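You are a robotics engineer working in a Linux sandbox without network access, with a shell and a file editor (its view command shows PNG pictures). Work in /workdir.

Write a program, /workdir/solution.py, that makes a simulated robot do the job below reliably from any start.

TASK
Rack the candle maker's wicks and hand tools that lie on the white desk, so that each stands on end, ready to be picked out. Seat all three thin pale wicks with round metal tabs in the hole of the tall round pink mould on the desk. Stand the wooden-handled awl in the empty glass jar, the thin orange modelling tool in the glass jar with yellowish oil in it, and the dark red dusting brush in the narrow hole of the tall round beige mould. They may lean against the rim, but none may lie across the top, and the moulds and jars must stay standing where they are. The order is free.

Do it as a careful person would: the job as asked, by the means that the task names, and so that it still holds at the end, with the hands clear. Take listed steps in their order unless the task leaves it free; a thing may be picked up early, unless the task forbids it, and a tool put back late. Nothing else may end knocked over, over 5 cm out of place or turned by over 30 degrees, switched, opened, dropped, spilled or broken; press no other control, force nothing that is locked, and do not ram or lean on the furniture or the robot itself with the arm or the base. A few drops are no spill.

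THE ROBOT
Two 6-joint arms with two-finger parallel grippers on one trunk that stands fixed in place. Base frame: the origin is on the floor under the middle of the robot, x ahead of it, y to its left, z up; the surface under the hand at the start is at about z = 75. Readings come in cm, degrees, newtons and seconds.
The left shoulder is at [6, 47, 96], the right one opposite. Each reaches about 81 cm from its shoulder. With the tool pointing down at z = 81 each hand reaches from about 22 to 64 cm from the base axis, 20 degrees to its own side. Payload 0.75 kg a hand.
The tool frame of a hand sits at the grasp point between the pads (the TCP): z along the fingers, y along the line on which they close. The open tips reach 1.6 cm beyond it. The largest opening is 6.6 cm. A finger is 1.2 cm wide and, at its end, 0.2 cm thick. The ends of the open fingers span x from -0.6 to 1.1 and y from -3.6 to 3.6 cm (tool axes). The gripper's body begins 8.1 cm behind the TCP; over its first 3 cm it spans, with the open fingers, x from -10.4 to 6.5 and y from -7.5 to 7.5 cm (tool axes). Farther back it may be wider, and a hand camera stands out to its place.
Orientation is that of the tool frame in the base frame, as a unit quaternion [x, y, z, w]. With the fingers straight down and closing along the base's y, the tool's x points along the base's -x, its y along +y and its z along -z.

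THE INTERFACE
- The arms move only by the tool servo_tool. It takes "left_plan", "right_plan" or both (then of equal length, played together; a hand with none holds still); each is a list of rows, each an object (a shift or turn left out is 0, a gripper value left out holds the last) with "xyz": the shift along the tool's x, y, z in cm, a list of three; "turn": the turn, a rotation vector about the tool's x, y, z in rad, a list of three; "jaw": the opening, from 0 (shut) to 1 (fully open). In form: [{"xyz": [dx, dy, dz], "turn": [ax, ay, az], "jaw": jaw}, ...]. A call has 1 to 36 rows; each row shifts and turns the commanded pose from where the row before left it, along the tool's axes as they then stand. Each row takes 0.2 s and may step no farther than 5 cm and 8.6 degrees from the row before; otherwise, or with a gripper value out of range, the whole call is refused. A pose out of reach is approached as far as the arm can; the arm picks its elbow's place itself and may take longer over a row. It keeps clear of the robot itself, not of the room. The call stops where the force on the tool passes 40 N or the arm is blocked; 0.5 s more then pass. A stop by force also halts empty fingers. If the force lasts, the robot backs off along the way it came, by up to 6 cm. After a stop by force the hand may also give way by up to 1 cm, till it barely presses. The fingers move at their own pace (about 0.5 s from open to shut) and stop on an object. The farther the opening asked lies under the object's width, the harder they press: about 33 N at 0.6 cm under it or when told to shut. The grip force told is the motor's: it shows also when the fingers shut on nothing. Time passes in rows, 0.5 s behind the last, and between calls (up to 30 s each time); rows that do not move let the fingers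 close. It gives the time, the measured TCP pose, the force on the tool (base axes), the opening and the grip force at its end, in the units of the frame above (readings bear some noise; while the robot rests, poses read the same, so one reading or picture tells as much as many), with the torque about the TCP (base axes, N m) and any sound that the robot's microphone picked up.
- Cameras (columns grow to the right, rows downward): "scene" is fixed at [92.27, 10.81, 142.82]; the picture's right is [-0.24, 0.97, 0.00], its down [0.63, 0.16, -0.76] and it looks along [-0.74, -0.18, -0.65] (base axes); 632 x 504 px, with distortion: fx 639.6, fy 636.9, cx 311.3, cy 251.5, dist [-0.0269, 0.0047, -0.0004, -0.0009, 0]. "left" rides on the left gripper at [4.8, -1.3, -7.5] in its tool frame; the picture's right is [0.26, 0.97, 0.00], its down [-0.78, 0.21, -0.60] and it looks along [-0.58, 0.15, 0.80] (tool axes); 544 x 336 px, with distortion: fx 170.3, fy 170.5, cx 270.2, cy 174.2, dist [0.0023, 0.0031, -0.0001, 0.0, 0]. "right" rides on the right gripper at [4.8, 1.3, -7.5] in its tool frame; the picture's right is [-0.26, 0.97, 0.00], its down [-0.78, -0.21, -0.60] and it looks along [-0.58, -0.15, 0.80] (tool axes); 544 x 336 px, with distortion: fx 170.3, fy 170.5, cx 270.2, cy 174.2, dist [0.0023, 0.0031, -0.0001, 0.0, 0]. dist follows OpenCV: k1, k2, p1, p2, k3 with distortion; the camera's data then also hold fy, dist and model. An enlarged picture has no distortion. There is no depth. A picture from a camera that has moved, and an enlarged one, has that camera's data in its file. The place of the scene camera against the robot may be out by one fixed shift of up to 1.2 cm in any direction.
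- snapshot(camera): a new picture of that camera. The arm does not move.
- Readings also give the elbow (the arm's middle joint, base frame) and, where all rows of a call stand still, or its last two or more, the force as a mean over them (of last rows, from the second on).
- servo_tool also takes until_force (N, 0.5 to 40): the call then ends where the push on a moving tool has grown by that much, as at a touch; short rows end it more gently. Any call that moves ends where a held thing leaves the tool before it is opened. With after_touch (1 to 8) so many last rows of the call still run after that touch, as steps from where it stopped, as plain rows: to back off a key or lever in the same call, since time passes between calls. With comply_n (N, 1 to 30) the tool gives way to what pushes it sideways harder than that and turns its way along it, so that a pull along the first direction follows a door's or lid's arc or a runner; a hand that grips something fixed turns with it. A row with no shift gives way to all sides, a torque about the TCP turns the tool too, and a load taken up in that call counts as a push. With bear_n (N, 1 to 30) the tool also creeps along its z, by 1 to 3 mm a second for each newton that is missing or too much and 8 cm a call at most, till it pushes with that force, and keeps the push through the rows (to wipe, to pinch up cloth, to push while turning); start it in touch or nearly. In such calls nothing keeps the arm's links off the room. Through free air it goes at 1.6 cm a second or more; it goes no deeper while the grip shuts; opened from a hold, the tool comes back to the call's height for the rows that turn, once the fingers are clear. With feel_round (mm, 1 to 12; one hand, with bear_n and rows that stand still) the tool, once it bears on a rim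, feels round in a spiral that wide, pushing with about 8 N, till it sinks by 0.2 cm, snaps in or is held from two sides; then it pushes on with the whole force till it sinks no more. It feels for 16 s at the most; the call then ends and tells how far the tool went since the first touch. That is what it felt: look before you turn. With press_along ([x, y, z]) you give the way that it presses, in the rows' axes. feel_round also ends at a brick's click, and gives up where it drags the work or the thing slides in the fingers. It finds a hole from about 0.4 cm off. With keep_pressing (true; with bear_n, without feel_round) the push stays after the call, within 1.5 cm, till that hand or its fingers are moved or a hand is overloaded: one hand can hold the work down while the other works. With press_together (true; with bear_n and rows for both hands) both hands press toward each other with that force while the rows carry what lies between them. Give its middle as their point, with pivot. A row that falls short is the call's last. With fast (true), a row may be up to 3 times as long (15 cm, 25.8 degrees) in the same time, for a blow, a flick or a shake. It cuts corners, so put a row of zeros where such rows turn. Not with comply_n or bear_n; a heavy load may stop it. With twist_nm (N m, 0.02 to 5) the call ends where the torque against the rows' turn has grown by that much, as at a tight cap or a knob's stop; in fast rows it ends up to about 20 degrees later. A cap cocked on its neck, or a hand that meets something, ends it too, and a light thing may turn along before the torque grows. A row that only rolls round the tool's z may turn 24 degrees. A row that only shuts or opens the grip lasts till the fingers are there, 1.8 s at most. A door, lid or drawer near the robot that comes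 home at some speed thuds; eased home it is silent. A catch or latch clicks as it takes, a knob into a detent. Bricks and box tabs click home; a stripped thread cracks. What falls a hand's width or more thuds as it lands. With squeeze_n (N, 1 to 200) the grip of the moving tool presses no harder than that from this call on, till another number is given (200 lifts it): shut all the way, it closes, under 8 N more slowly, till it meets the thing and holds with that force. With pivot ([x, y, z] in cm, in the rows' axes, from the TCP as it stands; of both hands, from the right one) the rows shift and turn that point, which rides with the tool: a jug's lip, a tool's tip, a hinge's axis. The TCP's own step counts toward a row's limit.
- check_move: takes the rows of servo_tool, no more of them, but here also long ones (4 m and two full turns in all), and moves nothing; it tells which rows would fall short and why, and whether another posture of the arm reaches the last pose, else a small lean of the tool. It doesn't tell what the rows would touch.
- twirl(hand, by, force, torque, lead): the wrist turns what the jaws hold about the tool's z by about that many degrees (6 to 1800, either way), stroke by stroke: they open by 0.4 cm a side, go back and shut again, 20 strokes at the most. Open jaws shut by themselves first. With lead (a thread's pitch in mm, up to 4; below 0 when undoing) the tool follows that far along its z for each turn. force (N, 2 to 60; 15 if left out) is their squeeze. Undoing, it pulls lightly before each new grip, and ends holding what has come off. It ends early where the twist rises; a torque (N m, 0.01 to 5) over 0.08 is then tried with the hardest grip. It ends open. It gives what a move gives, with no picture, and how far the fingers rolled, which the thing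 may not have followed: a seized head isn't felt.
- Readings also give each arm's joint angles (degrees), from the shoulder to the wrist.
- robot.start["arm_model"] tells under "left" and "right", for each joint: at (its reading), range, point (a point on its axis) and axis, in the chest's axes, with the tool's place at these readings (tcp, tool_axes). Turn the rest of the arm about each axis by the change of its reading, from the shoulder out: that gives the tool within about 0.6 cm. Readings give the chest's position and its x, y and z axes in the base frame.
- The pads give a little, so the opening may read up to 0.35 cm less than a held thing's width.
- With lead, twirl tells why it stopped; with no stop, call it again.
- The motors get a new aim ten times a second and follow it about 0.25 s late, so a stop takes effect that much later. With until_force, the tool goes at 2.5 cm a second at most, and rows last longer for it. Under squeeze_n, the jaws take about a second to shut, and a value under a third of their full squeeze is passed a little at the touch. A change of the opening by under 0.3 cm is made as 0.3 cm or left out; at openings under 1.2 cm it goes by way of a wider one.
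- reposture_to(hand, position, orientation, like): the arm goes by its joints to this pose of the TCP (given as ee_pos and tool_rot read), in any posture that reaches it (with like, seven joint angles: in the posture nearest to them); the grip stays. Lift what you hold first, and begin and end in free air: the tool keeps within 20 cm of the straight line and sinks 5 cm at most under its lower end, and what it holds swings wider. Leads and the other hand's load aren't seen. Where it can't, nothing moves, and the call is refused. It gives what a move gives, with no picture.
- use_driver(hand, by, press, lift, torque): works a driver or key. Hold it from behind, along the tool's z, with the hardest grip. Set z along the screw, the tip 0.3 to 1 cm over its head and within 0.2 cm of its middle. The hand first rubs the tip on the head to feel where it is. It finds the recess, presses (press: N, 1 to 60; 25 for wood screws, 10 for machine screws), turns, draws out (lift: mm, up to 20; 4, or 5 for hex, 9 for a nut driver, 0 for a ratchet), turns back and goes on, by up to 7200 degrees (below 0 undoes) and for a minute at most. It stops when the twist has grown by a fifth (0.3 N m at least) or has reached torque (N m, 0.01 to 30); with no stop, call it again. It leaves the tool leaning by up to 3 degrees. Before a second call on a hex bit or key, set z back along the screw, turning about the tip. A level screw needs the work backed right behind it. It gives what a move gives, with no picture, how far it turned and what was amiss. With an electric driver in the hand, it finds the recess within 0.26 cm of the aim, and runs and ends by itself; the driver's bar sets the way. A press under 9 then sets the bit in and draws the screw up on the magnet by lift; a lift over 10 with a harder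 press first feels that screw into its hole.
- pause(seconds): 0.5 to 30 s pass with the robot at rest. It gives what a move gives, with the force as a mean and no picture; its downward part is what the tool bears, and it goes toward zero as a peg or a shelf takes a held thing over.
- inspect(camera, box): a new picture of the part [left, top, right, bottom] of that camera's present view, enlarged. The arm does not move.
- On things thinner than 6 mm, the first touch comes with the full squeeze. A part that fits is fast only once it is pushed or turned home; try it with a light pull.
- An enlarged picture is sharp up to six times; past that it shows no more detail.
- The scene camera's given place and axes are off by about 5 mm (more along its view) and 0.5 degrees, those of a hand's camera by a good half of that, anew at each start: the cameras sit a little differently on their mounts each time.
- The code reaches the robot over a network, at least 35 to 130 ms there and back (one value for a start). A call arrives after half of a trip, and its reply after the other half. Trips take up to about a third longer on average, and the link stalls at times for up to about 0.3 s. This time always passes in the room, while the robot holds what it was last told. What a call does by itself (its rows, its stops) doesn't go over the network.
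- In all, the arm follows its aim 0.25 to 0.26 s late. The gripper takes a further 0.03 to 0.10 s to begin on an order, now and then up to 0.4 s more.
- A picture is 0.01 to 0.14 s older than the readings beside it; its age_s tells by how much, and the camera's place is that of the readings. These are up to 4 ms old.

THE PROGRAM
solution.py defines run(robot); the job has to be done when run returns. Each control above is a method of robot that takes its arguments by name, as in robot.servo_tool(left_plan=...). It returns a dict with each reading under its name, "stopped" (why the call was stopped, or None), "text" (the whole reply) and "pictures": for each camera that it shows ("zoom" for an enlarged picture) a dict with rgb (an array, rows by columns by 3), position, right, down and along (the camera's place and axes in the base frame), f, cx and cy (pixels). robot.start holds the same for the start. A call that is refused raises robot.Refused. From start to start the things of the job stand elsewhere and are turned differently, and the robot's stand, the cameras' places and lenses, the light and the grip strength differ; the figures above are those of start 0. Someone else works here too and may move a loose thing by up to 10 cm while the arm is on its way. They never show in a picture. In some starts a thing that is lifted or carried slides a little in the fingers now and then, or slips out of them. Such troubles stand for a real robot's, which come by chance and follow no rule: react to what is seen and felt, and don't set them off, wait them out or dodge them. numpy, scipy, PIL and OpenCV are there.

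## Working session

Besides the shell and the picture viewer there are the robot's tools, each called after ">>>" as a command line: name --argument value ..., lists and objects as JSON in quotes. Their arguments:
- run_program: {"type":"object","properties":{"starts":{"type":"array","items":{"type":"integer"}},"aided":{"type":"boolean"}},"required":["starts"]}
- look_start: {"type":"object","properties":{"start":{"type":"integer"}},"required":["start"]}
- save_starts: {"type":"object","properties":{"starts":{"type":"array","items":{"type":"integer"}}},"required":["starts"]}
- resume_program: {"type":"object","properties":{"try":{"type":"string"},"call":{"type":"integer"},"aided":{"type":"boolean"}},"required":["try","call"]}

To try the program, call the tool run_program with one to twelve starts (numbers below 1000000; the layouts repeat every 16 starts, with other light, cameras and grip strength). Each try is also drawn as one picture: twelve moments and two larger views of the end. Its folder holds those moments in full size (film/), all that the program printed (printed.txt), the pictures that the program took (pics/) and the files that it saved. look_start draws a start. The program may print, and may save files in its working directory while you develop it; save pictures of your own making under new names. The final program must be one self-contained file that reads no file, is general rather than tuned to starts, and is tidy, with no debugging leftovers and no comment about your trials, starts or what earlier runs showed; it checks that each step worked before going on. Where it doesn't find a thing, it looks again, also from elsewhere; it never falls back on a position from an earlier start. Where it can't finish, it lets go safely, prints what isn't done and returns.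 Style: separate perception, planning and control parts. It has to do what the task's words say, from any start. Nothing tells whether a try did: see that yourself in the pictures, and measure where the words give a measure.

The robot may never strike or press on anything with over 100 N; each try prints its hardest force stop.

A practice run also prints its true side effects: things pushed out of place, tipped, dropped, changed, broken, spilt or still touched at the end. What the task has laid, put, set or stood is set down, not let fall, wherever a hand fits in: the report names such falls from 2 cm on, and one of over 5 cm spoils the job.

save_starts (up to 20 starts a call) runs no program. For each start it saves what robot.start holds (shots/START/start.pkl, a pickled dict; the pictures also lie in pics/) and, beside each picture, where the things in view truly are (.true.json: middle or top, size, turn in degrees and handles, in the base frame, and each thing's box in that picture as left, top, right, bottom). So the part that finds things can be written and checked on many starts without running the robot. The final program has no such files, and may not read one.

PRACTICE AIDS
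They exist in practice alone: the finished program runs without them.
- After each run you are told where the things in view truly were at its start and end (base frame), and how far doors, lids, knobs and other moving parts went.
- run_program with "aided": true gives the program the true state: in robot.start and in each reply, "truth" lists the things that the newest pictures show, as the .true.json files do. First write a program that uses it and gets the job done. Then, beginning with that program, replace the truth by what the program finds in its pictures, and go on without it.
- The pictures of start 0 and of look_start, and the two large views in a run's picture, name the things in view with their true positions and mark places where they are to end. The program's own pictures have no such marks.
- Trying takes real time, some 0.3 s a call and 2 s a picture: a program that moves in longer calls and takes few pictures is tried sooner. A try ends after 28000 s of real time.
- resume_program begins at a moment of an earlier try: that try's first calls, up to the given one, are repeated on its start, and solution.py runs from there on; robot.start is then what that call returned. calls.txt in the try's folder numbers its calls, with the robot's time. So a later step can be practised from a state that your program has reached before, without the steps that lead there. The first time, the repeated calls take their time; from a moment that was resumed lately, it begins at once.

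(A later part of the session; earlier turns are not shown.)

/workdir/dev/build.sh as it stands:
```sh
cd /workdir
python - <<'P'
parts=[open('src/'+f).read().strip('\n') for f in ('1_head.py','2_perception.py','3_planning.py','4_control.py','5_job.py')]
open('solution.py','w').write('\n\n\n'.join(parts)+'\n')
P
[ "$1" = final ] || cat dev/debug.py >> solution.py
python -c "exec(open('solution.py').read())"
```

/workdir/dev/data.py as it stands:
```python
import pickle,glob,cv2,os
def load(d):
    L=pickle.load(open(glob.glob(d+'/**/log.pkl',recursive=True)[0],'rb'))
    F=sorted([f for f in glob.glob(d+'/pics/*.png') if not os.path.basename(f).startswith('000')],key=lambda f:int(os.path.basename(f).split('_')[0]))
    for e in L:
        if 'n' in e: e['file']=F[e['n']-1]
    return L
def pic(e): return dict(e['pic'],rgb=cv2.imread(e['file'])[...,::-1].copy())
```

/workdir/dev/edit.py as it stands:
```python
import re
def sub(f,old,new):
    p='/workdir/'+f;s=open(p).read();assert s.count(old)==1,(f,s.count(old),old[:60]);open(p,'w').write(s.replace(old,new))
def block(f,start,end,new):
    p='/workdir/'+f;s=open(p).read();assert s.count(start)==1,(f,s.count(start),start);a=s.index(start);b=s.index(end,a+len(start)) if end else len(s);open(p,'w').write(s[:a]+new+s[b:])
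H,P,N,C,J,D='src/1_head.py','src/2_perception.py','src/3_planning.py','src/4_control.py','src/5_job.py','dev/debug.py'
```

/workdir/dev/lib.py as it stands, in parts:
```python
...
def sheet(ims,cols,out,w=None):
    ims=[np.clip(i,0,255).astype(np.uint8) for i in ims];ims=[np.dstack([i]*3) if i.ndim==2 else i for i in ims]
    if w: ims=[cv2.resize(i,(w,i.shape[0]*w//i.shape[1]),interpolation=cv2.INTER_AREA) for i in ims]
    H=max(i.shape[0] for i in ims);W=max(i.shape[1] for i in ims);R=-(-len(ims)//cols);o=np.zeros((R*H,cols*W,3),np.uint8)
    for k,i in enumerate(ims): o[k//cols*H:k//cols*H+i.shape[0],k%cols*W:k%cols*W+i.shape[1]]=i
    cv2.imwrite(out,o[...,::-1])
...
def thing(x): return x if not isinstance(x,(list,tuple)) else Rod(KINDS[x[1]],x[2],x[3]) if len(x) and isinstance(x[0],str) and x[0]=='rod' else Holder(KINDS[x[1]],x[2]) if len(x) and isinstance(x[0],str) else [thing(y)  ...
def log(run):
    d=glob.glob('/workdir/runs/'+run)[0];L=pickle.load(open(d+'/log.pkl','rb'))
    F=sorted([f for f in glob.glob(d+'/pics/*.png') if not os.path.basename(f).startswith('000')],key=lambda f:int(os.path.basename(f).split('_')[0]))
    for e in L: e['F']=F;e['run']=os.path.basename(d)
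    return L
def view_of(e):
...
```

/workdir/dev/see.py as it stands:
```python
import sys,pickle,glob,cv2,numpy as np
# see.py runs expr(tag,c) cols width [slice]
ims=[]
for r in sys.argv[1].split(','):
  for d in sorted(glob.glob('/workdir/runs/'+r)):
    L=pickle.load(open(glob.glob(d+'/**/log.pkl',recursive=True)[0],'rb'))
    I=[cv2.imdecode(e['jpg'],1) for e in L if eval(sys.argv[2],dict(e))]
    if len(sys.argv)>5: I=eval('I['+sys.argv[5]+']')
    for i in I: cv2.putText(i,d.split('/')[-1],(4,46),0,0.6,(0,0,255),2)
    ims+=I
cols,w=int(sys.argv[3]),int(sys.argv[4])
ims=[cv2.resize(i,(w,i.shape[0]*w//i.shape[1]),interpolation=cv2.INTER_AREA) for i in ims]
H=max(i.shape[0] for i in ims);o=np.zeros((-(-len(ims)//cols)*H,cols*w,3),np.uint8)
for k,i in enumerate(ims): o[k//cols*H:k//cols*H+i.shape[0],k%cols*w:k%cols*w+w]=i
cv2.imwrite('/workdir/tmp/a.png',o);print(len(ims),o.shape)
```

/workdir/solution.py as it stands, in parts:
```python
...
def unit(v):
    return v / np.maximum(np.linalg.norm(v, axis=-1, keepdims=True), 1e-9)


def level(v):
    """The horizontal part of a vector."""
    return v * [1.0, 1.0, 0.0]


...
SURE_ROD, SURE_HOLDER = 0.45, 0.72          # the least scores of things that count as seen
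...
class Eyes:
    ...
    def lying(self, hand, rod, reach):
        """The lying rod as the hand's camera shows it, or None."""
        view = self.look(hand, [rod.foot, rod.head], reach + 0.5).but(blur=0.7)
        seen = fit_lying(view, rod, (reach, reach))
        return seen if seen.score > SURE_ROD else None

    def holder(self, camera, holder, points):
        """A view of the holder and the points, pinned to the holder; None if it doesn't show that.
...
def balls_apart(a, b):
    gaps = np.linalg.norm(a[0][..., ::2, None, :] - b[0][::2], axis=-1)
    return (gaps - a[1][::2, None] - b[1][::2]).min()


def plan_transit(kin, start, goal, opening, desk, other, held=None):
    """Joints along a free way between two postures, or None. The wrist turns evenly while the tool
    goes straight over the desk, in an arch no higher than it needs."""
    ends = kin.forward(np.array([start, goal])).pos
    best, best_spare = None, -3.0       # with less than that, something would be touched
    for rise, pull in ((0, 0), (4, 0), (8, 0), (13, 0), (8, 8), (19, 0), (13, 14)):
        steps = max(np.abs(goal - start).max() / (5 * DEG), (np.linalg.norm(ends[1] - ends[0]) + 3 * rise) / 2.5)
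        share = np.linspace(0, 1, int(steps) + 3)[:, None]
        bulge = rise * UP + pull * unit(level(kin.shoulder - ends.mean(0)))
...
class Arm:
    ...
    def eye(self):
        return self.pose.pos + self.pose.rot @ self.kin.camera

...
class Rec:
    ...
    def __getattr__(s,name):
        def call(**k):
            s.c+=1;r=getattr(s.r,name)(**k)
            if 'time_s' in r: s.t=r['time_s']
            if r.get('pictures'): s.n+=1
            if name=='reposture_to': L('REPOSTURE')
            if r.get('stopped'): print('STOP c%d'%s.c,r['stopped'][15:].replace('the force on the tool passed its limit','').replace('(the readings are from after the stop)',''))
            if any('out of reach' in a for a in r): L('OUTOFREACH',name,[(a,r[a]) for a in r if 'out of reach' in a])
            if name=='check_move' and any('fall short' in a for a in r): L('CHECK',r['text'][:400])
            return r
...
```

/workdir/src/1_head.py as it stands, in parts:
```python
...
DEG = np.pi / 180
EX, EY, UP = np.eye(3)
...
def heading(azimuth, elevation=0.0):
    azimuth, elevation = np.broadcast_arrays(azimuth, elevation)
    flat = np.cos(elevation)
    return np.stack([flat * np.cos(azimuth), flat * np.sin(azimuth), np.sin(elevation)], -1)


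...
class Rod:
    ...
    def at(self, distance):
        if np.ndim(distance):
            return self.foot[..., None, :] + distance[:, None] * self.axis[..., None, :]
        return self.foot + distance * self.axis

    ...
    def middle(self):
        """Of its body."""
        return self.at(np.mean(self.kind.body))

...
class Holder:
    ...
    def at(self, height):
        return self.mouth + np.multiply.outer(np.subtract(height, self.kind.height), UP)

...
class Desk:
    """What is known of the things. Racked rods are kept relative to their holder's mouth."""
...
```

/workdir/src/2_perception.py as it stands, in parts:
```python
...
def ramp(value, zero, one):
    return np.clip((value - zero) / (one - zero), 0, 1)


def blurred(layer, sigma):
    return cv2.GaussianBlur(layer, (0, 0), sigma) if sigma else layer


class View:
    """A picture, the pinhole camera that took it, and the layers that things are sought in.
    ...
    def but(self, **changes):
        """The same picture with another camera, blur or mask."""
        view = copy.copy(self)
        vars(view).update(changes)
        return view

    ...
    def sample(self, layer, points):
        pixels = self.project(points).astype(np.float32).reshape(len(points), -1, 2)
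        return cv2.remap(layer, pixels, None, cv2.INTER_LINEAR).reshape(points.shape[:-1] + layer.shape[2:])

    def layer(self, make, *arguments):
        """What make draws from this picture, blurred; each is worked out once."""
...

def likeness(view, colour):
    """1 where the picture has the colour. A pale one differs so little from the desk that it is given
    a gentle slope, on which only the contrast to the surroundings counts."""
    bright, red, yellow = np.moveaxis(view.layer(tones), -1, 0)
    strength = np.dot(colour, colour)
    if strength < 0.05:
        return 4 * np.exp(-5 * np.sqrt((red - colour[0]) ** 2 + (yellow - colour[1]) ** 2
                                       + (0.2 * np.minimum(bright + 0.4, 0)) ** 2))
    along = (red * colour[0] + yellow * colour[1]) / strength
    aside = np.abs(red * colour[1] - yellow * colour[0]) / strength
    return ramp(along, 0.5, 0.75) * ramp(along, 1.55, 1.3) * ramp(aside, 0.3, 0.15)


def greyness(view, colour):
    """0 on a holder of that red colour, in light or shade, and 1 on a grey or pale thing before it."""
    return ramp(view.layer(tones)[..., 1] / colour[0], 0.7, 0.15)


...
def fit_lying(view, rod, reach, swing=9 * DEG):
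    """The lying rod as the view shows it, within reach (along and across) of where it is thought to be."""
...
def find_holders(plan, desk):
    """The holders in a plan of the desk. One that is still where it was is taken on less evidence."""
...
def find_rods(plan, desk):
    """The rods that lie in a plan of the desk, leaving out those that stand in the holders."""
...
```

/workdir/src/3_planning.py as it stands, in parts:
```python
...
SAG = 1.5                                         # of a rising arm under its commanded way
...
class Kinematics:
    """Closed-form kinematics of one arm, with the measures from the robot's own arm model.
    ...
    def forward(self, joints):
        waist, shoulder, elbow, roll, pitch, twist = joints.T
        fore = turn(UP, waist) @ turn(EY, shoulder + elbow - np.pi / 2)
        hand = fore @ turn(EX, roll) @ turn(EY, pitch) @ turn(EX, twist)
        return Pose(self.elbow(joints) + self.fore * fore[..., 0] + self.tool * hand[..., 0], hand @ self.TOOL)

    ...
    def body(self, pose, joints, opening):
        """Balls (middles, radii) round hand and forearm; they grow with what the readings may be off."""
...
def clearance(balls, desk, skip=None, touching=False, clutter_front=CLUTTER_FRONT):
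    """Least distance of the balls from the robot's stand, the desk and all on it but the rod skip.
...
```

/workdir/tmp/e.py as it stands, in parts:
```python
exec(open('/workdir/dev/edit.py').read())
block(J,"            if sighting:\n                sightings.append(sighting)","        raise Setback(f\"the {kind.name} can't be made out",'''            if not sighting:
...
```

```bash
cd /workdir && cat > dev/t_clip.py <<'E'
exec(open('dev/lib.py').read())
np.set_printoptions(precision=2,suppress=True)
for run in ('037_start403','033_start309','044_start563','037_start408'):
  n=0
  for e in log(run):
    if e['tag'] in('pin','nopin'):
        h,cam=thing(e['args'][0]),e['args'][1]
        if h.kind.glass or (cam=='scene')!=('563' in run): continue
        n+=1
        if n>7: continue
        v=view_of(e);P=h.mouth+0.75*h.kind.radius*heading(np.arange(0,360,20)*DEG)
        print(run,e['c'],e['tag'],h.kind.name[0],cam,'rgb',np.median(v.sample(v.rgb,P[None])[0],0).round(),'tint',(np.exp(v.tint)-8).round(),'tones',np.median(v.sample(v.layer(tones),P[None])[0],0),'like %.2f'%v.sample(v.layer(likeness,h.kind.colour),P[None]).mean())
E
python dev/t_clip.py
```

```text
037_start403 50 pin p right rgb [255. 132. 181.] tint [243. 232. 218.] tones [-0.04  0.57 -0.35] like 0.74
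037_start403 58 nopin p right rgb [254. 148. 201.] tint [253. 246. 232.] tones [-0.03  0.5  -0.36] like 0.56
037_start403 65 pin p right rgb [255. 132. 192.] tint [253. 243. 228.] tones [-0.04  0.59 -0.41] like 0.83
037_start403 72 nopin p right rgb [254. 141. 195.] tint [239. 229. 215.] tones [-0.05  0.52 -0.35] like 0.56
037_start403 99 pin p right rgb [254. 127. 169.] tint [253. 246. 232.] tones [-0.03  0.65 -0.34] like 0.89
037_start403 106 nopin p right rgb [255. 137. 197.] tint [252. 240. 226.] tones [-0.05  0.55 -0.41] like 0.61
037_start403 113 pin p right rgb [255. 123. 165.] tint [252. 243. 229.] tones [-0.04  0.66 -0.34] like 0.92
033_start309 49 pin p right rgb [197.  72. 108.] tint [212. 207. 201.] tones [ 0.02  0.92 -0.4 ] like 1.00
033_start309 60 pin p right rgb [175.  63.  95.] tint [202. 197. 191.] tones [ 0.02  0.92 -0.4 ] like 1.00
033_start309 80 pin p right rgb [208.  76. 115.] tint [221. 216. 209.] tones [ 0.06  0.91 -0.41] like 0.94
033_start309 130 pin p right rgb [198.  73. 109.] tint [201. 196. 190.] tones [-0.    0.92 -0.4 ] like 0.94
033_start309 140 pin p right rgb [171.  63.  95.] tint [213. 207. 201.] tones [ 0.02  0.92 -0.4 ] like 0.94
033_start309 164 pin p right rgb [202.  75. 113.] tint [204. 200. 194.] tones [ 0.05  0.92 -0.4 ] like 0.94
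033_start309 409 pin b left rgb [138. 127. 112.] tint [201. 190. 177.] tones [-0.19  0.03  0.05] like 3.16
044_start563 24 pin p scene rgb [249.  97. 141.] tint [254. 253. 247.] tones [-0.01  0.9  -0.38] like 1.00
044_start563 41 pin p scene rgb [210.  80. 117.] tint [254. 253. 247.] tones [-0.02  0.91 -0.38] like 0.94
044_start563 55 pin p scene rgb [240.  91. 134.] tint [254. 253. 247.] tones [-0.05  0.9  -0.38] like 1.00
044_start563 77 pin p scene rgb [229.  87. 128.] tint [254. 253. 247.] tones [-0.01  0.91 -0.38] like 1.00
044_start563 109 pin p scene rgb [249.  97. 142.] tint [254. 253. 247.] tones [-0.02  0.9  -0.38] like 1.00
044_start563 125 pin p scene rgb [220.  85. 123.] tint [254. 253. 247.] tones [-0.03  0.91 -0.38] like 0.94
044_start563 137 pin p scene rgb [239.  93. 136.] tint [254. 253. 247.] tones [-0.05  0.9  -0.38] like 0.94
037_start408 47 pin p right rgb [163.  58.  86.] tint [173. 165. 157.] tones [ 0.05  0.92 -0.41] like 1.00
037_start408 56 pin p right rgb [172.  61.  91.] tint [162. 155. 148.] tones [ 0.05  0.92 -0.41] like 1.00
037_start408 81 pin p left rgb [185.  70.  99.] tint [183. 173. 164.] tones [ 0.08  0.86 -0.38] like 1.00
037_start408 129 pin p right rgb [141.  50.  73.] tint [183. 176. 167.] tones [-0.01  0.91 -0.38] like 1.00
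037_start408 140 pin p right rgb [156.  56.  82.] tint [179. 172. 164.] tones [-0.02  0.91 -0.38] like 1.00
037_start408 163 pin p left rgb [172.  65.  91.] tint [180. 171. 162.] tones [ 0.07  0.86 -0.37] like 0.94
037_start408 211 pin p right rgb [165.  59.  87.] tint [165. 158. 150.] tones [-0.05  0.91 -0.39] like 1.00
```

```bash
cd /workdir && python dev/see.py 037_start403,033_start309,033_start312,029_start105 "tag=='close'" 6 300 "[0]" 2>/dev/null; python - <<'E'
import pickle,glob,cv2,numpy as np
ims=[]
for r,sel in (('037_start403',[-3,-1]),('033_start309',[-3,-1]),('033_start312',[0,2]),('029_start105',[0,2])):
    L=[e for e in pickle.load(open('/workdir/runs/'+r+'/log.pkl','rb')) if e['tag']=='close']
    for i in sel: ims.append(cv2.resize(cv2.imdecode(L[i]['jpg'],1),(420,260),interpolation=cv2.INTER_AREA))
cv2.imwrite('/workdir/tmp/a.png',np.vstack([np.hstack(ims[:4]),np.hstack(ims[4:])]))
out=[]
for d in sorted(glob.glob('/workdir/runs/0[234]*/log.pkl')):
    if int(d.split('/')[-2][:3])<29: continue
    L=[e for e in pickle.load(open(d,'rb')) if e['tag']=='close' and e['args'][0][1]=='wick']
    if L: out.append((np.mean([np.mean(cv2.imdecode(e['jpg'],1).min(2)>248) for e in L]),d.split('/')[-2]))
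print([('%.2f'%a,b) for a,b in sorted(out)[::-1][:8]])
E
```

```text
[('0.10', '037_start403'), ('0.10', '035_start403'), ('0.07', '031_start200'), ('0.04', '037_start417'), ('0.03', '044_start531'), ('0.02', '033_start311'), ('0.02', '029_start115'), ('0.02', '029_start100')]
```

View /workdir/tmp/a.png

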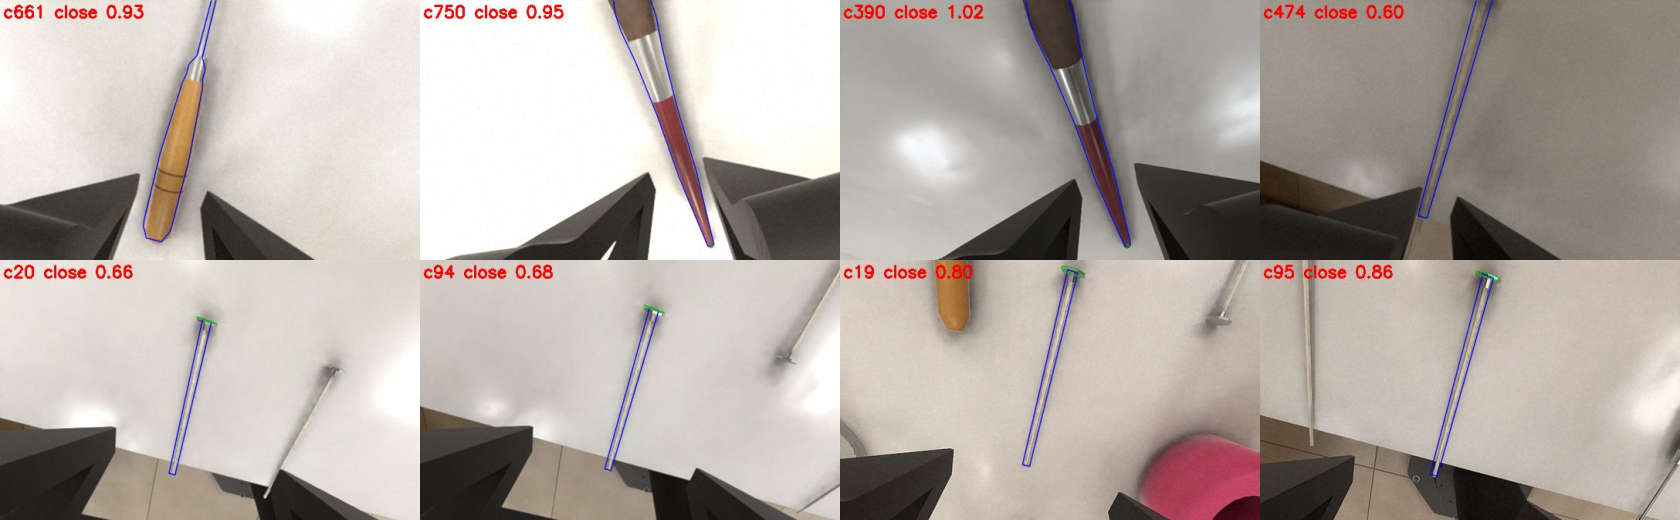

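```bash
cd /workdir && python - <<'E'
exec(open('/workdir/dev/edit.py').read())
sub(P,'''def likeness(view, colour):''','''def redness(view, colour):
    """Where the red channel is burnt out, a thing may be redder than it shows, and so nearer to the colour."""
    red = view.layer(tones)[..., 1]
    return np.where(view.rgb[..., 0] > 245, np.clip(colour[0], red, 1.8 * red), red)


def likeness(view, colour):''')
sub(P,'''    along = (red * colour[0] + yellow''','''    red = redness(view, colour)
    along = (red * colour[0] + yellow''')
sub(P,'''ramp(view.layer(tones)[..., 1] / colour[0], 0.7, 0.15)''','''ramp(redness(view, colour) / colour[0], 0.7, 0.15)''')
E
python dev/t_clip.py | head -7
cat > dev/t_gain.py <<'E'
exec(open('dev/lib.py').read())
np.set_printoptions(precision=2,suppress=True,linewidth=200)
def gained(v,g): return View(np.clip(v.rgb*g,0,255),v.place,v.matrix,np.log(np.minimum((np.exp(v.tint)-8)*g,254)+8))
if __name__=='__main__':
  # how bright are 403's right pictures
  for run,cam in(('037_start403','brush'),('037_start408','brush'),('037_start409','brush'),('037_start408','wick'),('037_start403','wick')):
    print(run,cam,[np.percentile(view_of(e).rgb[...,1],[25,50]).tolist() for e in log(run) if e['tag']=='close' and e['args'][0][1]==cam][:4])
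  ims=[]
  for run in('037_start408','037_start410','037_start414','033_start312','029_start105'):
    for e in [e for e in log(run) if e['tag']=='close' and e['args'][0][1]=='wick'][:5]:
        v=view_of(e);rod,reach=thing(e['args'][0]),e['args'][1];f0=fit_lying(v.but(blur=0.7),rod,(reach,reach));o=[]
        med=np.median(v.sample(v.rgb,(f0.at(np.linspace(1,7,10))+0.8*np.cross(UP,f0.axis))[None])[0][:,1])
        for target in(240,265,290):
            w=gained(v,target/med);f=fit_lying(w.but(blur=0.7),rod,(reach,reach));o.append('%.2f d%.2f'%(f.score,np.linalg.norm(f.middle-f0.middle)))
            if target==290: ims.append(w.rgb)
        print(run,e['c'],'%.0f %.2f |'%(med,f0.score),' | '.join(o))
  sheet(ims[::3][:8],4,'tmp/a.png',400)
E
python dev/t_gain.py
```

```text
037_start403 50 pin p right rgb [255. 132. 181.] tint [243. 232. 218.] tones [-0.04  0.57 -0.35] like 0.99
037_start403 58 nopin p right rgb [254. 148. 201.] tint [253. 246. 232.] tones [-0.03  0.5  -0.36] like 0.95
037_start403 65 pin p right rgb [255. 132. 192.] tint [253. 243. 228.] tones [-0.04  0.59 -0.41] like 0.94
037_start403 72 nopin p right rgb [254. 141. 195.] tint [239. 229. 215.] tones [-0.05  0.52 -0.35] like 0.99
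037_start403 99 pin p right rgb [254. 127. 169.] tint [253. 246. 232.] tones [-0.03  0.65 -0.34] like 1.00
037_start403 106 nopin p right rgb [255. 137. 197.] tint [252. 240. 226.] tones [-0.05  0.55 -0.41] like 1.00
037_start403 113 pin p right rgb [255. 123. 165.] tint [252. 243. 229.] tones [-0.04  0.66 -0.34] like 1.00
037_start403 brush [[253.0, 255.0], [208.0, 254.0]]
037_start408 brush [[30.0, 107.0], [37.0, 118.0]]
037_start409 brush [[40.0, 149.0], [43.0, 147.0]]
037_start408 wick [[136.0, 143.0], [127.0, 139.0], [128.0, 139.0], [134.0, 150.0]]
037_start403 wick [[224.0, 234.0], [233.0, 247.0], [232.0, 246.0], [223.0, 233.0]]
037_start408 21 137 0.67 | 0.82 d0.01 | 0.47 d0.01 | 0.50 d0.40
037_start408 28 133 0.63 | 0.50 d1.00 | 0.49 d0.06 | 0.41 d0.03
037_start408 99 139 0.71 | 0.79 d0.05 | 0.33 d0.10 | 0.59 d0.22
037_start408 105 145 0.64 | 0.62 d0.01 | 0.38 d1.50 | 0.43 d0.44
037_start408 181 146 0.61 | 0.80 d0.25 | 0.48 d0.25 | 0.43 d0.68
037_start410 19 168 0.77 | 0.85 d0.00 | 0.40 d0.11 | 0.54 d0.77
037_start410 22 161 0.76 | 0.88 d0.00 | 0.39 d0.06 | 0.53 d0.25
037_start410 29 150 0.61 | 0.62 d0.05 | 0.43 d1.64 | 0.61 d0.23
037_start410 102 164 0.71 | 0.86 d0.01 | 0.58 d0.00 | 0.38 d0.52
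037_start410 105 185 0.78 | 0.78 d0.00 | 0.70 d0.04 | 0.43 d0.21
037_start414 22 157 0.83 | 0.90 d0.00 | 0.66 d0.06 | 0.41 d0.23
037_start414 29 130 0.70 | 0.67 d0.06 | 0.66 d0.00 | 0.51 d0.09
037_start414 106 142 0.71 | 0.89 d0.00 | 0.52 d0.04 | 0.46 d0.82
037_start414 109 138 0.69 | 0.89 d0.05 | 0.55 d0.06 | 0.42 d1.02
037_start414 116 126 0.69 | 0.65 d0.03 | 0.54 d0.05 | 0.55 d0.28
033_start312 20 209 0.66 | 0.64 d0.00 | 0.40 d0.03 | 0.32 d0.16
033_start312 27 187 0.58 | 0.57 d0.30 | 0.50 d0.20 | 0.38 d1.12
033_start312 94 207 0.68 | 0.67 d0.00 | 0.56 d0.01 | 0.29 d0.52
033_start312 101 181 0.60 | 0.59 d0.10 | 0.48 d0.25 | 0.50 d0.19
033_start312 167 205 0.71 | 0.70 d0.00 | 0.30 d0.05 | 0.39 d0.22
029_start105 19 191 0.80 | 0.77 d0.01 | 0.42 d0.09 | 0.43 d2.07
029_start105 26 167 0.60 | 0.57 d0.10 | 0.29 d0.27 | 0.53 d0.27
029_start105 95 193 0.86 | 0.82 d0.05 | 0.59 d0.05 | 0.43 d0.16
029_start105 102 170 0.68 | 0.56 d0.25 | 0.56 d0.50 | 0.46 d0.19
029_start105 170 176 0.73 | 0.73 d0.03 | 0.46 d0.12 | 0.43 d0.21
```

View /workdir/tmp/a.png

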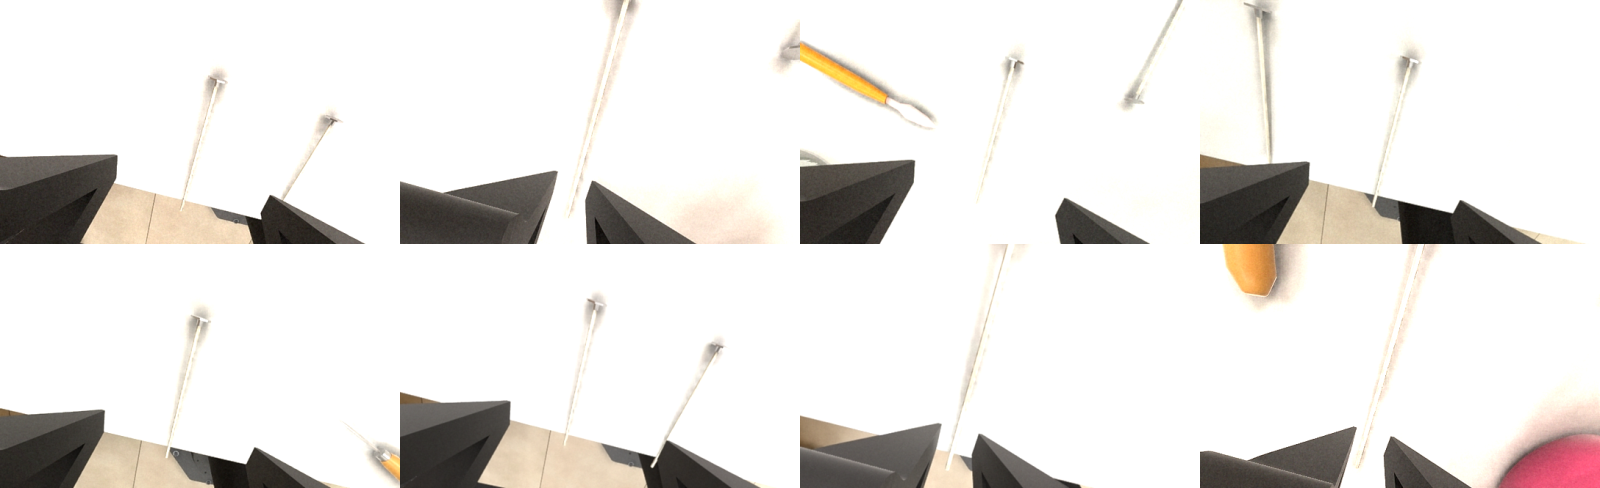

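```bash
cd /workdir && cat > dev/t_gain2.py <<'E'
exec(open('dev/lib.py').read())
np.set_printoptions(precision=2,suppress=True,linewidth=200)
def gained(v,g,true_tint):
    t=np.log(np.minimum((np.exp(v.tint)-8)*g,254)+8)
    return View(np.clip(v.rgb*g,0,255),v.place,v.matrix,v.tint if true_tint else t)
S=[]
for run in('037_start408','037_start410','037_start414','033_start312','029_start105','037_start403','044_start531','044_start544'):
    for e in [e for e in log(run) if e['tag']=='close' and e['args'][0][1]=='wick'][:4]:
        v=view_of(e);rod,reach=thing(e['args'][0]),e['args'][1];f0=fit_lying(v.but(blur=0.7),rod,(reach,reach))
        S.append((v,rod,reach,f0,np.median(v.sample(v.rgb,(f0.at(np.linspace(1,7,10))+0.8*np.cross(UP,f0.axis))[None])[0][:,1])))
base=likeness
def A(view,colour):
    like=base(view,colour);rgb=blurred(view.rgb,0.7)
    return np.where(rgb[...,1]>248,np.maximum(like,2+2*ramp(rgb[...,1]-rgb[...,2],2,14)),like)
def B(view,colour):
    like=base(view,colour);rgb=blurred(view.rgb,0.7)
    return like*ramp(rgb[...,2],260,246)
def C(view,colour):
    rgb=blurred(view.rgb,0.7)
    bright, red, yellow = np.moveaxis(view.layer(tones), -1, 0)
    red=np.where(rgb[...,0]>248,np.maximum(red,0.02),red)
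    yellow=np.where(rgb[...,1]>248,np.clip(colour[1],yellow,yellow+0.008*(rgb[...,1]-rgb[...,2])),yellow)
    return 4*np.exp(-5*np.sqrt((red-colour[0])**2+(yellow-colour[1])**2+(0.2*np.minimum(bright+0.4,0))**2))
for name,fn,tt in(('base',base,0),('base+tint',base,1),('A',A,0),('A+tint',A,1),('B',B,0),('B+tint',B,1),('C+tint',C,1)):
    likeness=fn;o=[]
    for target in(245,265,290):
        R=[]
        for v,rod,reach,f0,med in S:
            f=fit_lying(gained(v,target/med,tt).but(blur=0.7),rod,(reach,reach));d=f.at(7.8)-f0.at(7.8)
            R.append((f.score,abs(d@np.cross(UP,f0.axis)),abs(d@f0.axis)*(reach>2)))
        R=np.array(R);o.append('med %.2f min %.2f ok %2d side>.3 %d along>1 %d'%(np.median(R[:,0]),R[:,0].min(),(R[:,0]>.45).sum(),(R[:,1]>.3).sum(),(R[:,2]>1).sum()))
    print('%-10s'%name,len(S),' | '.join(o),flush=True)
E
timeout 560 python dev/t_gain2.py
```

```text
base       32 med 0.65 min 0.47 ok 32 side>.3 0 along>1 0 | med 0.48 min 0.24 ok 19 side>.3 0 along>1 0 | med 0.43 min 0.19 ok 13 side>.3 0 along>1 2
base+tint  32 med 0.62 min 0.42 ok 31 side>.3 0 along>1 0 | med 0.45 min 0.17 ok 15 side>.3 0 along>1 1 | med 0.44 min 0.17 ok 14 side>.3 1 along>1 1
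A          32 med 0.68 min 0.54 ok 32 side>.3 0 along>1 0 | med 0.65 min 0.44 ok 31 side>.3 0 along>1 0 | med 0.40 min 0.23 ok 10 side>.3 4 along>1 4
A+tint     32 med 0.68 min 0.54 ok 32 side>.3 0 along>1 0 | med 0.66 min 0.45 ok 31 side>.3 0 along>1 0 | med 0.37 min 0.22 ok  6 side>.3 8 along>1 4
B          32 med 0.65 min 0.47 ok 32 side>.3 0 along>1 0 | med 0.49 min 0.24 ok 20 side>.3 3 along>1 0 | med 0.59 min 0.44 ok 31 side>.3 0 along>1 3
B+tint     32 med 0.62 min 0.42 ok 31 side>.3 0 along>1 0 | med 0.45 min 0.19 ok 17 side>.3 3 along>1 1 | med 0.58 min 0.40 ok 29 side>.3 0 along>1 5
C+tint     32 med 0.68 min 0.58 ok 32 side>.3 0 along>1 0 | med 0.63 min 0.46 ok 32 side>.3 0 along>1 0 | med 0.37 min 0.20 ok  9 side>.3 6 along>1 4
```

```bash
cd /workdir && python - <<'E'
s=open('dev/t_gain2.py').read()
a=s.index("for name,fn,tt in(");b=s.index("\n",a)
s=s[:a]+'''def mk(z,o,g=248):
    def f(view,colour):
        like=base(view,colour);rgb=blurred(view.rgb,0.7)
        return np.where(rgb[...,1]>g,4*ramp(rgb[...,1]-rgb[...,2],z,o),like)
    return f
def AB(view,colour): return A(view,colour)*ramp(blurred(view.rgb,0.7)[...,2],260,246)
for name,fn,tt in(('AB',AB,0),('-3,14',mk(-3,14),0),('-3,25',mk(-3,25),0),('-8,20',mk(-8,20),0),('-8,28,252',mk(-8,28,252),0)):'''+s[b:]
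open('dev/t_gain2.py','w').write(s)
E
timeout 560 python dev/t_gain2.py
```

```text
AB         32 med 0.68 min 0.54 ok 32 side>.3 0 along>1 0 | med 0.65 min 0.45 ok 32 side>.3 0 along>1 0 | med 0.51 min 0.34 ok 24 side>.3 4 along>1 8
-3,14      32 med 0.68 min 0.54 ok 32 side>.3 0 along>1 0 | med 0.65 min 0.48 ok 32 side>.3 0 along>1 0 | med 0.51 min 0.35 ok 24 side>.3 5 along>1 8
-3,25      32 med 0.67 min 0.54 ok 32 side>.3 0 along>1 0 | med 0.55 min 0.34 ok 29 side>.3 4 along>1 1 | med 0.67 min 0.47 ok 32 side>.3 0 along>1 6
-8,20      32 med 0.68 min 0.54 ok 32 side>.3 0 along>1 0 | med 0.62 min 0.43 ok 31 side>.3 0 along>1 0 | med 0.51 min 0.32 ok 24 side>.3 2 along>1 7
-8,28,252  32 med 0.65 min 0.47 ok 32 side>.3 0 along>1 0 | med 0.53 min 0.31 ok 23 side>.3 3 along>1 1 | med 0.61 min 0.37 ok 31 side>.3 0 along>1 3
```

```bash
cd /workdir && python - <<'E'
s=open('dev/t_gain2.py').read()
a=s.index("for name,fn,tt in(");b=s.index("\n",a)
s=s[:a]+'''def my(o):
    def f(view,colour):
        return np.where(blurred(view.rgb[...,1],0.7)>248,1+3*ramp(view.layer(tones)[...,2],0,o),base(view,colour))
    return f
for name,fn,tt in(('y.06',my(.06),0),('y.09',my(.09),0),('y.09+t',my(.09),1),('-8,24',mk(-8,24),0),('-8,24+t',mk(-8,24),1)):'''+s[b:]
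open('dev/t_gain2.py','w').write(s)
E
timeout 560 python dev/t_gain2.py
```

```text
y.06       32 med 0.67 min 0.51 ok 32 side>.3 0 along>1 0 | med 0.63 min 0.31 ok 29 side>.3 0 along>1 0 | med 0.61 min 0.34 ok 27 side>.3 2 along>1 6
y.09       32 med 0.67 min 0.48 ok 32 side>.3 0 along>1 0 | med 0.57 min 0.35 ok 23 side>.3 2 along>1 1 | med 0.64 min 0.42 ok 31 side>.3 0 along>1 5
y.09+t     32 med 0.63 min 0.44 ok 31 side>.3 0 along>1 0 | med 0.47 min 0.30 ok 20 side>.3 2 along>1 4 | med 0.66 min 0.48 ok 32 side>.3 0 along>1 2
-8,24      32 med 0.67 min 0.54 ok 32 side>.3 0 along>1 0 | med 0.59 min 0.40 ok 27 side>.3 2 along>1 0 | med 0.56 min 0.35 ok 27 side>.3 0 along>1 7
-8,24+t    32 med 0.67 min 0.54 ok 32 side>.3 0 along>1 0 | med 0.62 min 0.44 ok 31 side>.3 0 along>1 0 | med 0.50 min 0.25 ok 21 side>.3 3 along>1 9
```

```bash
cd /workdir && python - <<'E'
exec(open('/workdir/dev/edit.py').read())
block(P,'''def redness(view, colour):''','''def greyness''','''def burnt(view, channel):
    """Where that colour channel is at the end of its range."""
    return blurred(view.rgb[..., channel], 0.7) > 248


def redness(view, colour):
    """Where red is burnt out, a thing may be redder than it shows, and so nearer to the colour."""
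    red = view.layer(tones)[..., 1]
    return np.where(burnt(view, 0), np.clip(colour[0], red, 1.8 * red), red)


def likeness(view, colour):
    """1 where the picture has the colour. A pale one differs so little from the desk that it is given
    a gentle slope, on which only the contrast to the surroundings counts; where the picture is burnt
    out, a trace of yellow is all that is left of it."""
    bright, red, yellow = np.moveaxis(view.layer(tones), -1, 0)
    strength = np.dot(colour, colour)
    if strength < 0.05:
        off = np.sqrt((red - colour[0]) ** 2 + (yellow - colour[1]) ** 2 + (0.2 * np.minimum(bright + 0.4, 0)) ** 2)
        return np.where(burnt(view, 1), 1 + 3 * ramp(yellow, 0, 0.06), 4 * np.exp(-5 * off))
    red = redness(view, colour)
    along = (red * colour[0] + yellow * colour[1]) / strength
    aside = np.abs(red * colour[1] - yellow * colour[0]) / strength
    return ramp(along, 0.5, 0.75) * ramp(along, 1.55, 1.3) * ramp(aside, 0.3, 0.15)


''')
E
cat > dev/t_gain3.py <<'E'
exec(open('dev/lib.py').read())
np.set_printoptions(precision=1,suppress=True,linewidth=200)
def gained(v,g): return View(np.clip(v.rgb*g,0,255),v.place,v.matrix,np.log(np.minimum((np.exp(v.tint)-8)*g,254)+8))
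for run in('044_start563','037_start409','037_start417','035_start406','037_start412'):
    e=[e for e in log(run) if e['tag']=='plan'][0];v=view_of(e);t=np.exp(v.tint[1])-8
    for target in(t,255,275,300):
        w=gained(v,np.float32(target/t));d=Desk();d.holders=find_holders(w,d);d.lying=find_rods(w,d)
        print(run[-3:],'%.0f'%target,*['%s%.2f(%.0f,%.0f)'%(k.name[0],h.score,*h.mouth[:2]) for k,h in d.holders.items()],'|',*['%s%.2f(%.0f,%.0f)%s'%(r.kind.name[0],r.score,*r.middle[:2],'+-'[int(r.axis[0]<0)]) for r in d.lying],flush=True)
E
timeout 560 python dev/t_gain3.py
cat > tmp/nw.py <<'E'
exec(open('dev/lib.py').read())
np.set_printoptions(precision=1,suppress=True,linewidth=200)
st=pickle.load(open('shots/9/start.pkl','rb'))
for e in log('037_start409'):
    if e['tag']=='noway':
        hand,start,goal,op,H,Ly,Ra,other,held=e['args'];kin=Kinematics(st,hand)
        d=Desk({h.kind:h for h in thing(H)},thing(Ly),thing(Ra))
        J=start+np.linspace(0,1,12)[:,None]*(goal-start);P=kin.forward(J);b=kin.body(P,J,op)
        print(P.pos[0],P.pos[0]-kin.tool*P.rot[0][:,2],'high',kin.high/DEG,'joint-linear',clearance((b[0]-SAG*UP,b[1]),d),clearance((b[0]-SAG*UP,b[1]),Desk()))
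E
python tmp/nw.py; grep -n -B8 -A3 NOWAY runs/037_start409/out.txt | cut -c1-150
```

```text
563 253 p1.04(49,23) b0.95(45,-13) j0.95(57,3) e0.86(49,-2) | b1.08(44,-31)- m1.06(36,-11)+ a1.04(37,4)+ w0.93(31,19)- w0.88(31,27)- w0.80(42,11)+
563 255 p1.04(49,23) b0.95(45,-13) j0.95(57,3) e0.86(49,-2) | b1.08(44,-31)- m1.06(36,-11)+ a1.04(37,4)+ w0.93(31,19)- w0.80(42,11)+ w0.79(61,-36)-
563 275 p1.04(49,23) b0.95(45,-13) j0.95(57,3) e0.85(49,-2) | b1.08(44,-31)- m1.06(36,-11)+ a1.04(37,4)+ w0.98(31,19)- w0.85(42,11)+ w0.75(61,-36)-
563 300 p1.03(49,23) b0.95(45,-13) j0.94(57,3) e0.83(49,-2) | b1.08(44,-31)- m1.06(36,-11)+ a1.03(37,4)+ w0.97(31,19)- w0.93(31,27)- w0.85(42,11)+
409 206 p1.04(40,24) b0.96(50,-19) j0.88(51,12) e0.89(44,-1) | b1.10(33,-35)+ a1.08(31,7)+ m1.06(30,-8)+ w0.92(26,21)- w0.82(37,12)+ w0.77(26,29)-
409 255 p1.04(40,24) b0.96(50,-19) j0.88(51,12) e0.91(44,-1) | b1.10(33,-35)+ a1.07(31,7)+ m1.06(30,-8)+ w0.94(26,21)- w0.83(63,-30)+ w0.83(37,12)+
409 275 p1.04(40,24) b0.96(50,-19) j0.88(51,12) e0.91(44,-1) | w1.12(64,-30)+ b1.10(33,-35)+ m1.06(30,-8)+ a1.06(31,7)+ w1.01(26,21)- w0.90(37,12)+
409 300 p1.04(40,24) b0.96(50,-19) j0.89(51,12) e0.91(44,-1) | b1.10(33,-35)+ m1.06(30,-8)+ a1.05(31,7)+ w1.01(26,21)- w0.90(37,12)+ w0.87(26,29)-
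417 208 p0.98(42,22) b0.92(40,-15) j0.89(54,17) e0.82(47,5) | b1.09(28,-32)+ a1.07(34,5)+ m1.06(27,-10)+ w0.85(37,13)+ w0.82(26,21)- w0.78(26,29)-
417 255 p0.93(42,22) b0.93(40,-15) j0.85(54,17) e0.83(47,5) | b1.09(28,-32)+ m1.05(27,-10)- a1.01(34,4)+ w0.85(26,29)- w0.84(26,21)- w0.83(56,36)-
417 275 p0.89(42,22) b0.92(40,-15) j0.75(54,17) e0.79(47,5) | b1.09(28,-32)+ m1.04(27,-10)- w0.97(26,21)- a0.97(34,4)+ w0.93(37,13)+ w0.79(26,29)-
417 300 p0.83(42,22) b0.92(40,-15) | w1.10(37,13)+ b1.09(28,-32)+ m1.00(27,-10)- a0.93(34,5)+ w0.88(26,29)- w0.74(25,21)-
406 208 p0.98(51,30) b0.96(45,-9) j0.95(52,15) e0.90(51,3) | b1.10(36,-32)- a1.06(24,5)- m1.05(36,-9)+ w0.90(25,26)- w0.88(25,34)- w0.85(36,18)+
406 255 p0.95(51,30) b0.96(45,-9) j0.95(52,15) e0.90(51,3) | b1.10(36,-32)- a1.05(24,5)- m1.04(36,-9)- w0.91(25,26)- w0.88(25,34)- w0.85(36,18)+
406 275 p0.91(51,30) b0.96(45,-9) j0.94(52,15) | b1.09(36,-32)- m1.03(36,-9)+ a1.00(24,5)- w0.93(25,34)- w0.88(25,26)- w0.82(55,-4)-
406 300 p0.85(51,30) b0.95(45,-9) j0.90(52,15) | b1.09(36,-32)- m1.01(36,-9)+ a0.97(24,5)- w0.80(25,26)- w0.79(54,50)- w0.75(55,-29)-
412 191 p0.99(43,21) b0.93(43,-17) j0.98(52,17) e0.91(48,-4) | b1.08(35,-26)+ m1.06(29,-4)- w0.84(36,12)+ a0.68(35,18)+ w0.65(26,20)- w0.60(26,28)-
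412 255 p1.00(43,21) b0.93(43,-17) j0.98(52,17) e0.91(48,-4) | b1.08(35,-26)+ m1.06(29,-4)- w0.84(36,12)+ w0.73(55,-37)- w0.72(55,-47)- a0.62(35,16)+
412 275 p1.00(43,21) b0.93(43,-17) j0.98(52,17) e0.90(48,-4) | b1.08(35,-26)+ m1.06(29,-4)- w0.91(36,12)+ w0.77(26,20)- w0.76(55,-36)- a0.68(35,18)+
412 300 p0.98(43,21) b0.94(43,-17) j0.98(52,17) e0.85(48,-4) | b1.08(35,-26)+ m1.06(29,-4)- w0.84(36,12)+ w0.75(26,28)- w0.74(55,-36)- a0.68(35,18)+
[34.2 26.7 86.8] [15.  31.9 88.6] high [175.  70. 178. 175. 126. 175.] joint-linear [ 0.3  1.5  1.3  2.9  4.8  5.9  7.   9.  11.4 10.7  8.8  9. ] [ 0.3  1.7  3.4  5.1  5.1  5.9  7.   9.  11.8 10.7  8.8  9. ]
[30.7 28.5 90.8] [11.5 33.7 92.6] high [175.  70. 178. 175. 126. 175.] joint-linear [-1.1  0.8  1.8  2.1  3.2  4.3  6.4  9.1 10.5  9.6  8.3  9. ] [-1.1  0.8  1.8  2.1  3.2  4.3  6.4  9.1 10.5  9.6  8.3  9. ]
27- 103 c123     held 1.00 [-0.64 -0.31  0.21] pin s 0.94 0.2 r0
28- 108 c130     held 1.13 [-0.12  0.16 -0.38] pin r 0.97 1.4 r-6
29- 108 c130   measured rough [-1.46  1.93  3.4 ] doubt 0.18 mis 0.1 tilt 0.3 
30- 117 c139     tab 0.87 [ 0.13 -0.07 -0.04] pin s 0.96 0.0 r-0
31- 117 c143     tab 0.61 [-0.11  0.14  0.36] pin r 0.87 2.1 r-5
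32- 117 c143   measured fine [0.19 0.44 1.2 ] doubt 0.12 mis 0.3 tilt 1.8 
33- 129 c155   feel False [-0.07 -0.03  0.12]
34- 131 c156   jaws 0.11 -> 0.8
35:NOWAY c157 left [-59.  32. 155. -44. -89.  -6.] [-40. -23. 121.   0.  82. -40.] False
36:NOWAY c159 left [-68.  18. 163. -52. -86.  -3.] [-40. -23. 121.   0.  82. -40.] False
37- 138 c161   TIGHT left -4.0 -4.0 10.0 apart 46.6 held 9.0
38- 148 c171   standing 2/2 views 2 0.99 [0.5 0.9 1.1] t4 0.89 [-0.3 -0.5  1.1] t3
39- 153 c186 survey scene p 1.02 [41.1 24.1] b 0.96 [ 50.9 -19.2] j 0.89 [52.1 12.2] e 0.90 [44.6 -0.9] | b 1.10 [ 34. -35.] a 1.08 [32.  6.] m 1.06 [
```

```bash
cd /workdir && python - <<'E'
exec(open('/workdir/dev/edit.py').read())
block(P,'''def likeness(view, colour):''','''    red = redness(view, colour)''','''def likeness(view, colour):
    """1 where the picture has the colour. A pale one differs so little from the desk that it is given
    a gentle slope, on which only the contrast to the surroundings counts."""
    bright, red, yellow = np.moveaxis(view.layer(tones), -1, 0)
    strength = np.dot(colour, colour)
    if strength < 0.05:
        return 4 * np.exp(-5 * np.sqrt((red - colour[0]) ** 2 + (yellow - colour[1]) ** 2
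                                       + (0.2 * np.minimum(bright + 0.4, 0)) ** 2))
''')
block(P,'''def burnt(view, channel):''','''def likeness''','''def burnt(view):
    """Where the picture is so bright that its red is at the end of its range."""
    return blurred(view.rgb[..., 0], 0.7) > 248


def redness(view, colour):
    """A thing that is burnt out may be redder than it shows, and so nearer to the colour."""
    red = view.layer(tones)[..., 1]
    return np.where(burnt(view), np.clip(colour[0], red, 1.8 * red), red)


''')
sub(P,'''        """The lying rod as the hand's camera shows it, or None."""''','''        """The lying rod as the hand's camera shows it, or None. In a burnt-out picture it may be faint."""''')
sub(P,'''        return seen if seen.score > SURE_ROD else None

    def holder''','''        return seen if seen.score > SURE_ROD - 0.18 * ramp(burnt(view).mean(), 0.15, 0.4) else None

    def holder''')
block(N,'''def plan_transit(''',None,'''def ways_between(kin, start, goal):
    """Ways between two postures as joints, the plainest first. The wrist turns evenly while the tool
    goes straight over the desk or in an arch; on the last way, all joints turn evenly."""
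    ends = kin.forward(np.array([start, goal])).pos
    for rise, pull in ((0, 0), (4, 0), (8, 0), (13, 0), (8, 8), (19, 0), (13, 14)):
        steps = max(np.abs(goal - start).max() / (5 * DEG), (np.linalg.norm(ends[1] - ends[0]) + 3 * rise) / 2.5)
        share = np.linspace(0, 1, int(steps) + 3)[:, None]
        bulge = rise * UP + pull * unit(level(kin.shoulder - ends.mean(0)))
        done = share * share * (3 - 2 * share) if rise else share
        track = ends[0] + done * (ends[1] - ends[0]) + np.sin(np.pi * share) * bulge
        joints = start + done * (goal - start)
        for _ in range(8):
            pos = kin.forward(joints).pos
            slope = np.stack([(kin.forward(joints + 1e-4 * e).pos - pos) / 1e-4 for e in np.eye(6)[:3]], -1)
            across = np.swapaxes(slope, 1, 2)
            change = np.linalg.solve(across @ slope + 20 * np.eye(3), across @ (track - pos)[..., None])
            joints[:, :3] += np.clip(change[..., 0], -0.2, 0.2)
            joints[:, 2] = np.clip(joints[:, 2], kin.crook + 20 * DEG, kin.high[2] - 5 * DEG)
        yield joints
    yield np.linspace(start, goal, 40)


def plan_transit(kin, start, goal, opening, desk, other, held=None):
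    """Joints along a way between two postures that is free of things and of the other arm's balls, or None."""
    best, best_spare = None, -3.0       # with less than that, something would be touched
    for joints in ways_between(kin, start, goal):
        poses = kin.forward(joints)
        points, radii = kin.body(poses, joints, opening)
        if held:
            stem = held.at(np.linspace(0, held.kind.length, 8))
            points = np.concatenate([points, poses.pos[:, None] + stem @ np.swapaxes(poses.rot, 1, 2)], 1)
            radii = np.r_[radii, np.full(len(stem), 1.0)]
        room = clearance((points - SAG * UP, radii), desk)
        widening = np.linspace(0, 15, len(room))        # at its ends, a way has no more room than they have
        wanted = np.minimum(2.5, np.minimum(room[0] + widening, room[-1] + widening[::-1]) - 0.3)
        spare = min((room - wanted).min(), balls_apart((points[::2], radii), other) - 4.5)
        if spare >= 0:
            return joints
        if spare > best_spare:
            best, best_spare = joints, spare
    return best
''')
# a dev-only gain on pictures, to stress exposure
sub(D,"""            if 'time_s' in r: s.t=r['time_s']
""","""            if 'time_s' in r: s.t=r['time_s']
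            for p in (r.get('pictures') or {}).values():
                if k.get('camera') in GAIN: p['rgb']=np.clip(np.asarray(p['rgb'],np.float32)*GAIN[k['camera']],0,255)
""")
sub(D,"R=None\n","R=None\nGAIN={}\n")
E
sh dev/build.sh; sed -i "s/^GAIN={}/GAIN={'left':1.65}/" solution.py; sed -i "s/for target in(t,255,275,300)/for target in(255,275)/" dev/t_gain3.py; timeout 500 python dev/t_gain3.py
```

```text
563 255 p1.04(49,23) b0.95(45,-13) j0.95(57,3) e0.86(49,-2) | b1.08(44,-31)- m1.06(36,-11)+ a1.04(37,4)+ w0.93(31,19)- w0.89(31,27)- w0.80(42,11)+
563 275 p1.04(49,23) b0.95(45,-13) j0.95(57,3) e0.85(49,-2) | b1.08(44,-31)- m1.06(36,-11)+ a1.04(37,4)+ w0.98(31,19)- w0.93(31,27)- w0.85(42,11)+
409 255 p1.04(40,24) b0.96(50,-19) j0.88(51,12) e0.91(44,-1) | b1.10(33,-35)+ a1.07(31,7)+ m1.06(30,-8)+ w0.94(26,21)- w0.83(37,12)+ w0.79(26,29)-
409 275 p1.04(40,24) b0.96(50,-19) j0.88(51,12) e0.91(44,-1) | b1.10(33,-35)+ m1.06(30,-8)+ a1.06(31,7)+ w1.01(26,21)- w0.90(37,12)+ w0.86(26,29)-
417 255 p0.93(42,22) b0.93(40,-15) j0.85(54,17) e0.83(47,5) | b1.09(28,-32)+ m1.05(27,-10)- a1.01(34,4)+ w0.86(37,13)+ w0.84(26,21)- w0.77(26,29)-
417 275 p0.89(42,22) b0.92(40,-15) j0.75(54,17) e0.79(47,5) | b1.09(28,-32)+ m1.04(27,-10)- a0.97(34,4)+ w0.88(37,13)+ w0.84(26,21)- w0.72(26,29)-
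406 255 p0.95(51,30) b0.96(45,-9) j0.95(52,15) e0.90(51,3) | b1.10(36,-32)- a1.05(24,5)- m1.04(36,-9)- w0.91(25,26)- w0.88(25,34)- w0.85(36,18)+
406 275 p0.91(51,30) b0.96(45,-9) j0.94(52,15) | b1.09(36,-32)- m1.03(36,-9)+ a1.00(24,5)- w1.00(25,26)- w0.93(25,34)- w0.86(36,18)+
412 255 p1.00(43,21) b0.93(43,-17) j0.98(52,17) e0.91(48,-4) | b1.08(35,-26)+ m1.06(29,-4)- w0.84(36,12)+ w0.66(26,20)- w0.62(26,28)- a0.62(35,16)+
412 275 p1.00(43,21) b0.93(43,-17) j0.98(52,17) e0.90(48,-4) | b1.08(35,-26)+ m1.06(29,-4)- w0.91(36,12)+ w0.77(26,20)- w0.75(26,28)- a0.68(35,18)+
```

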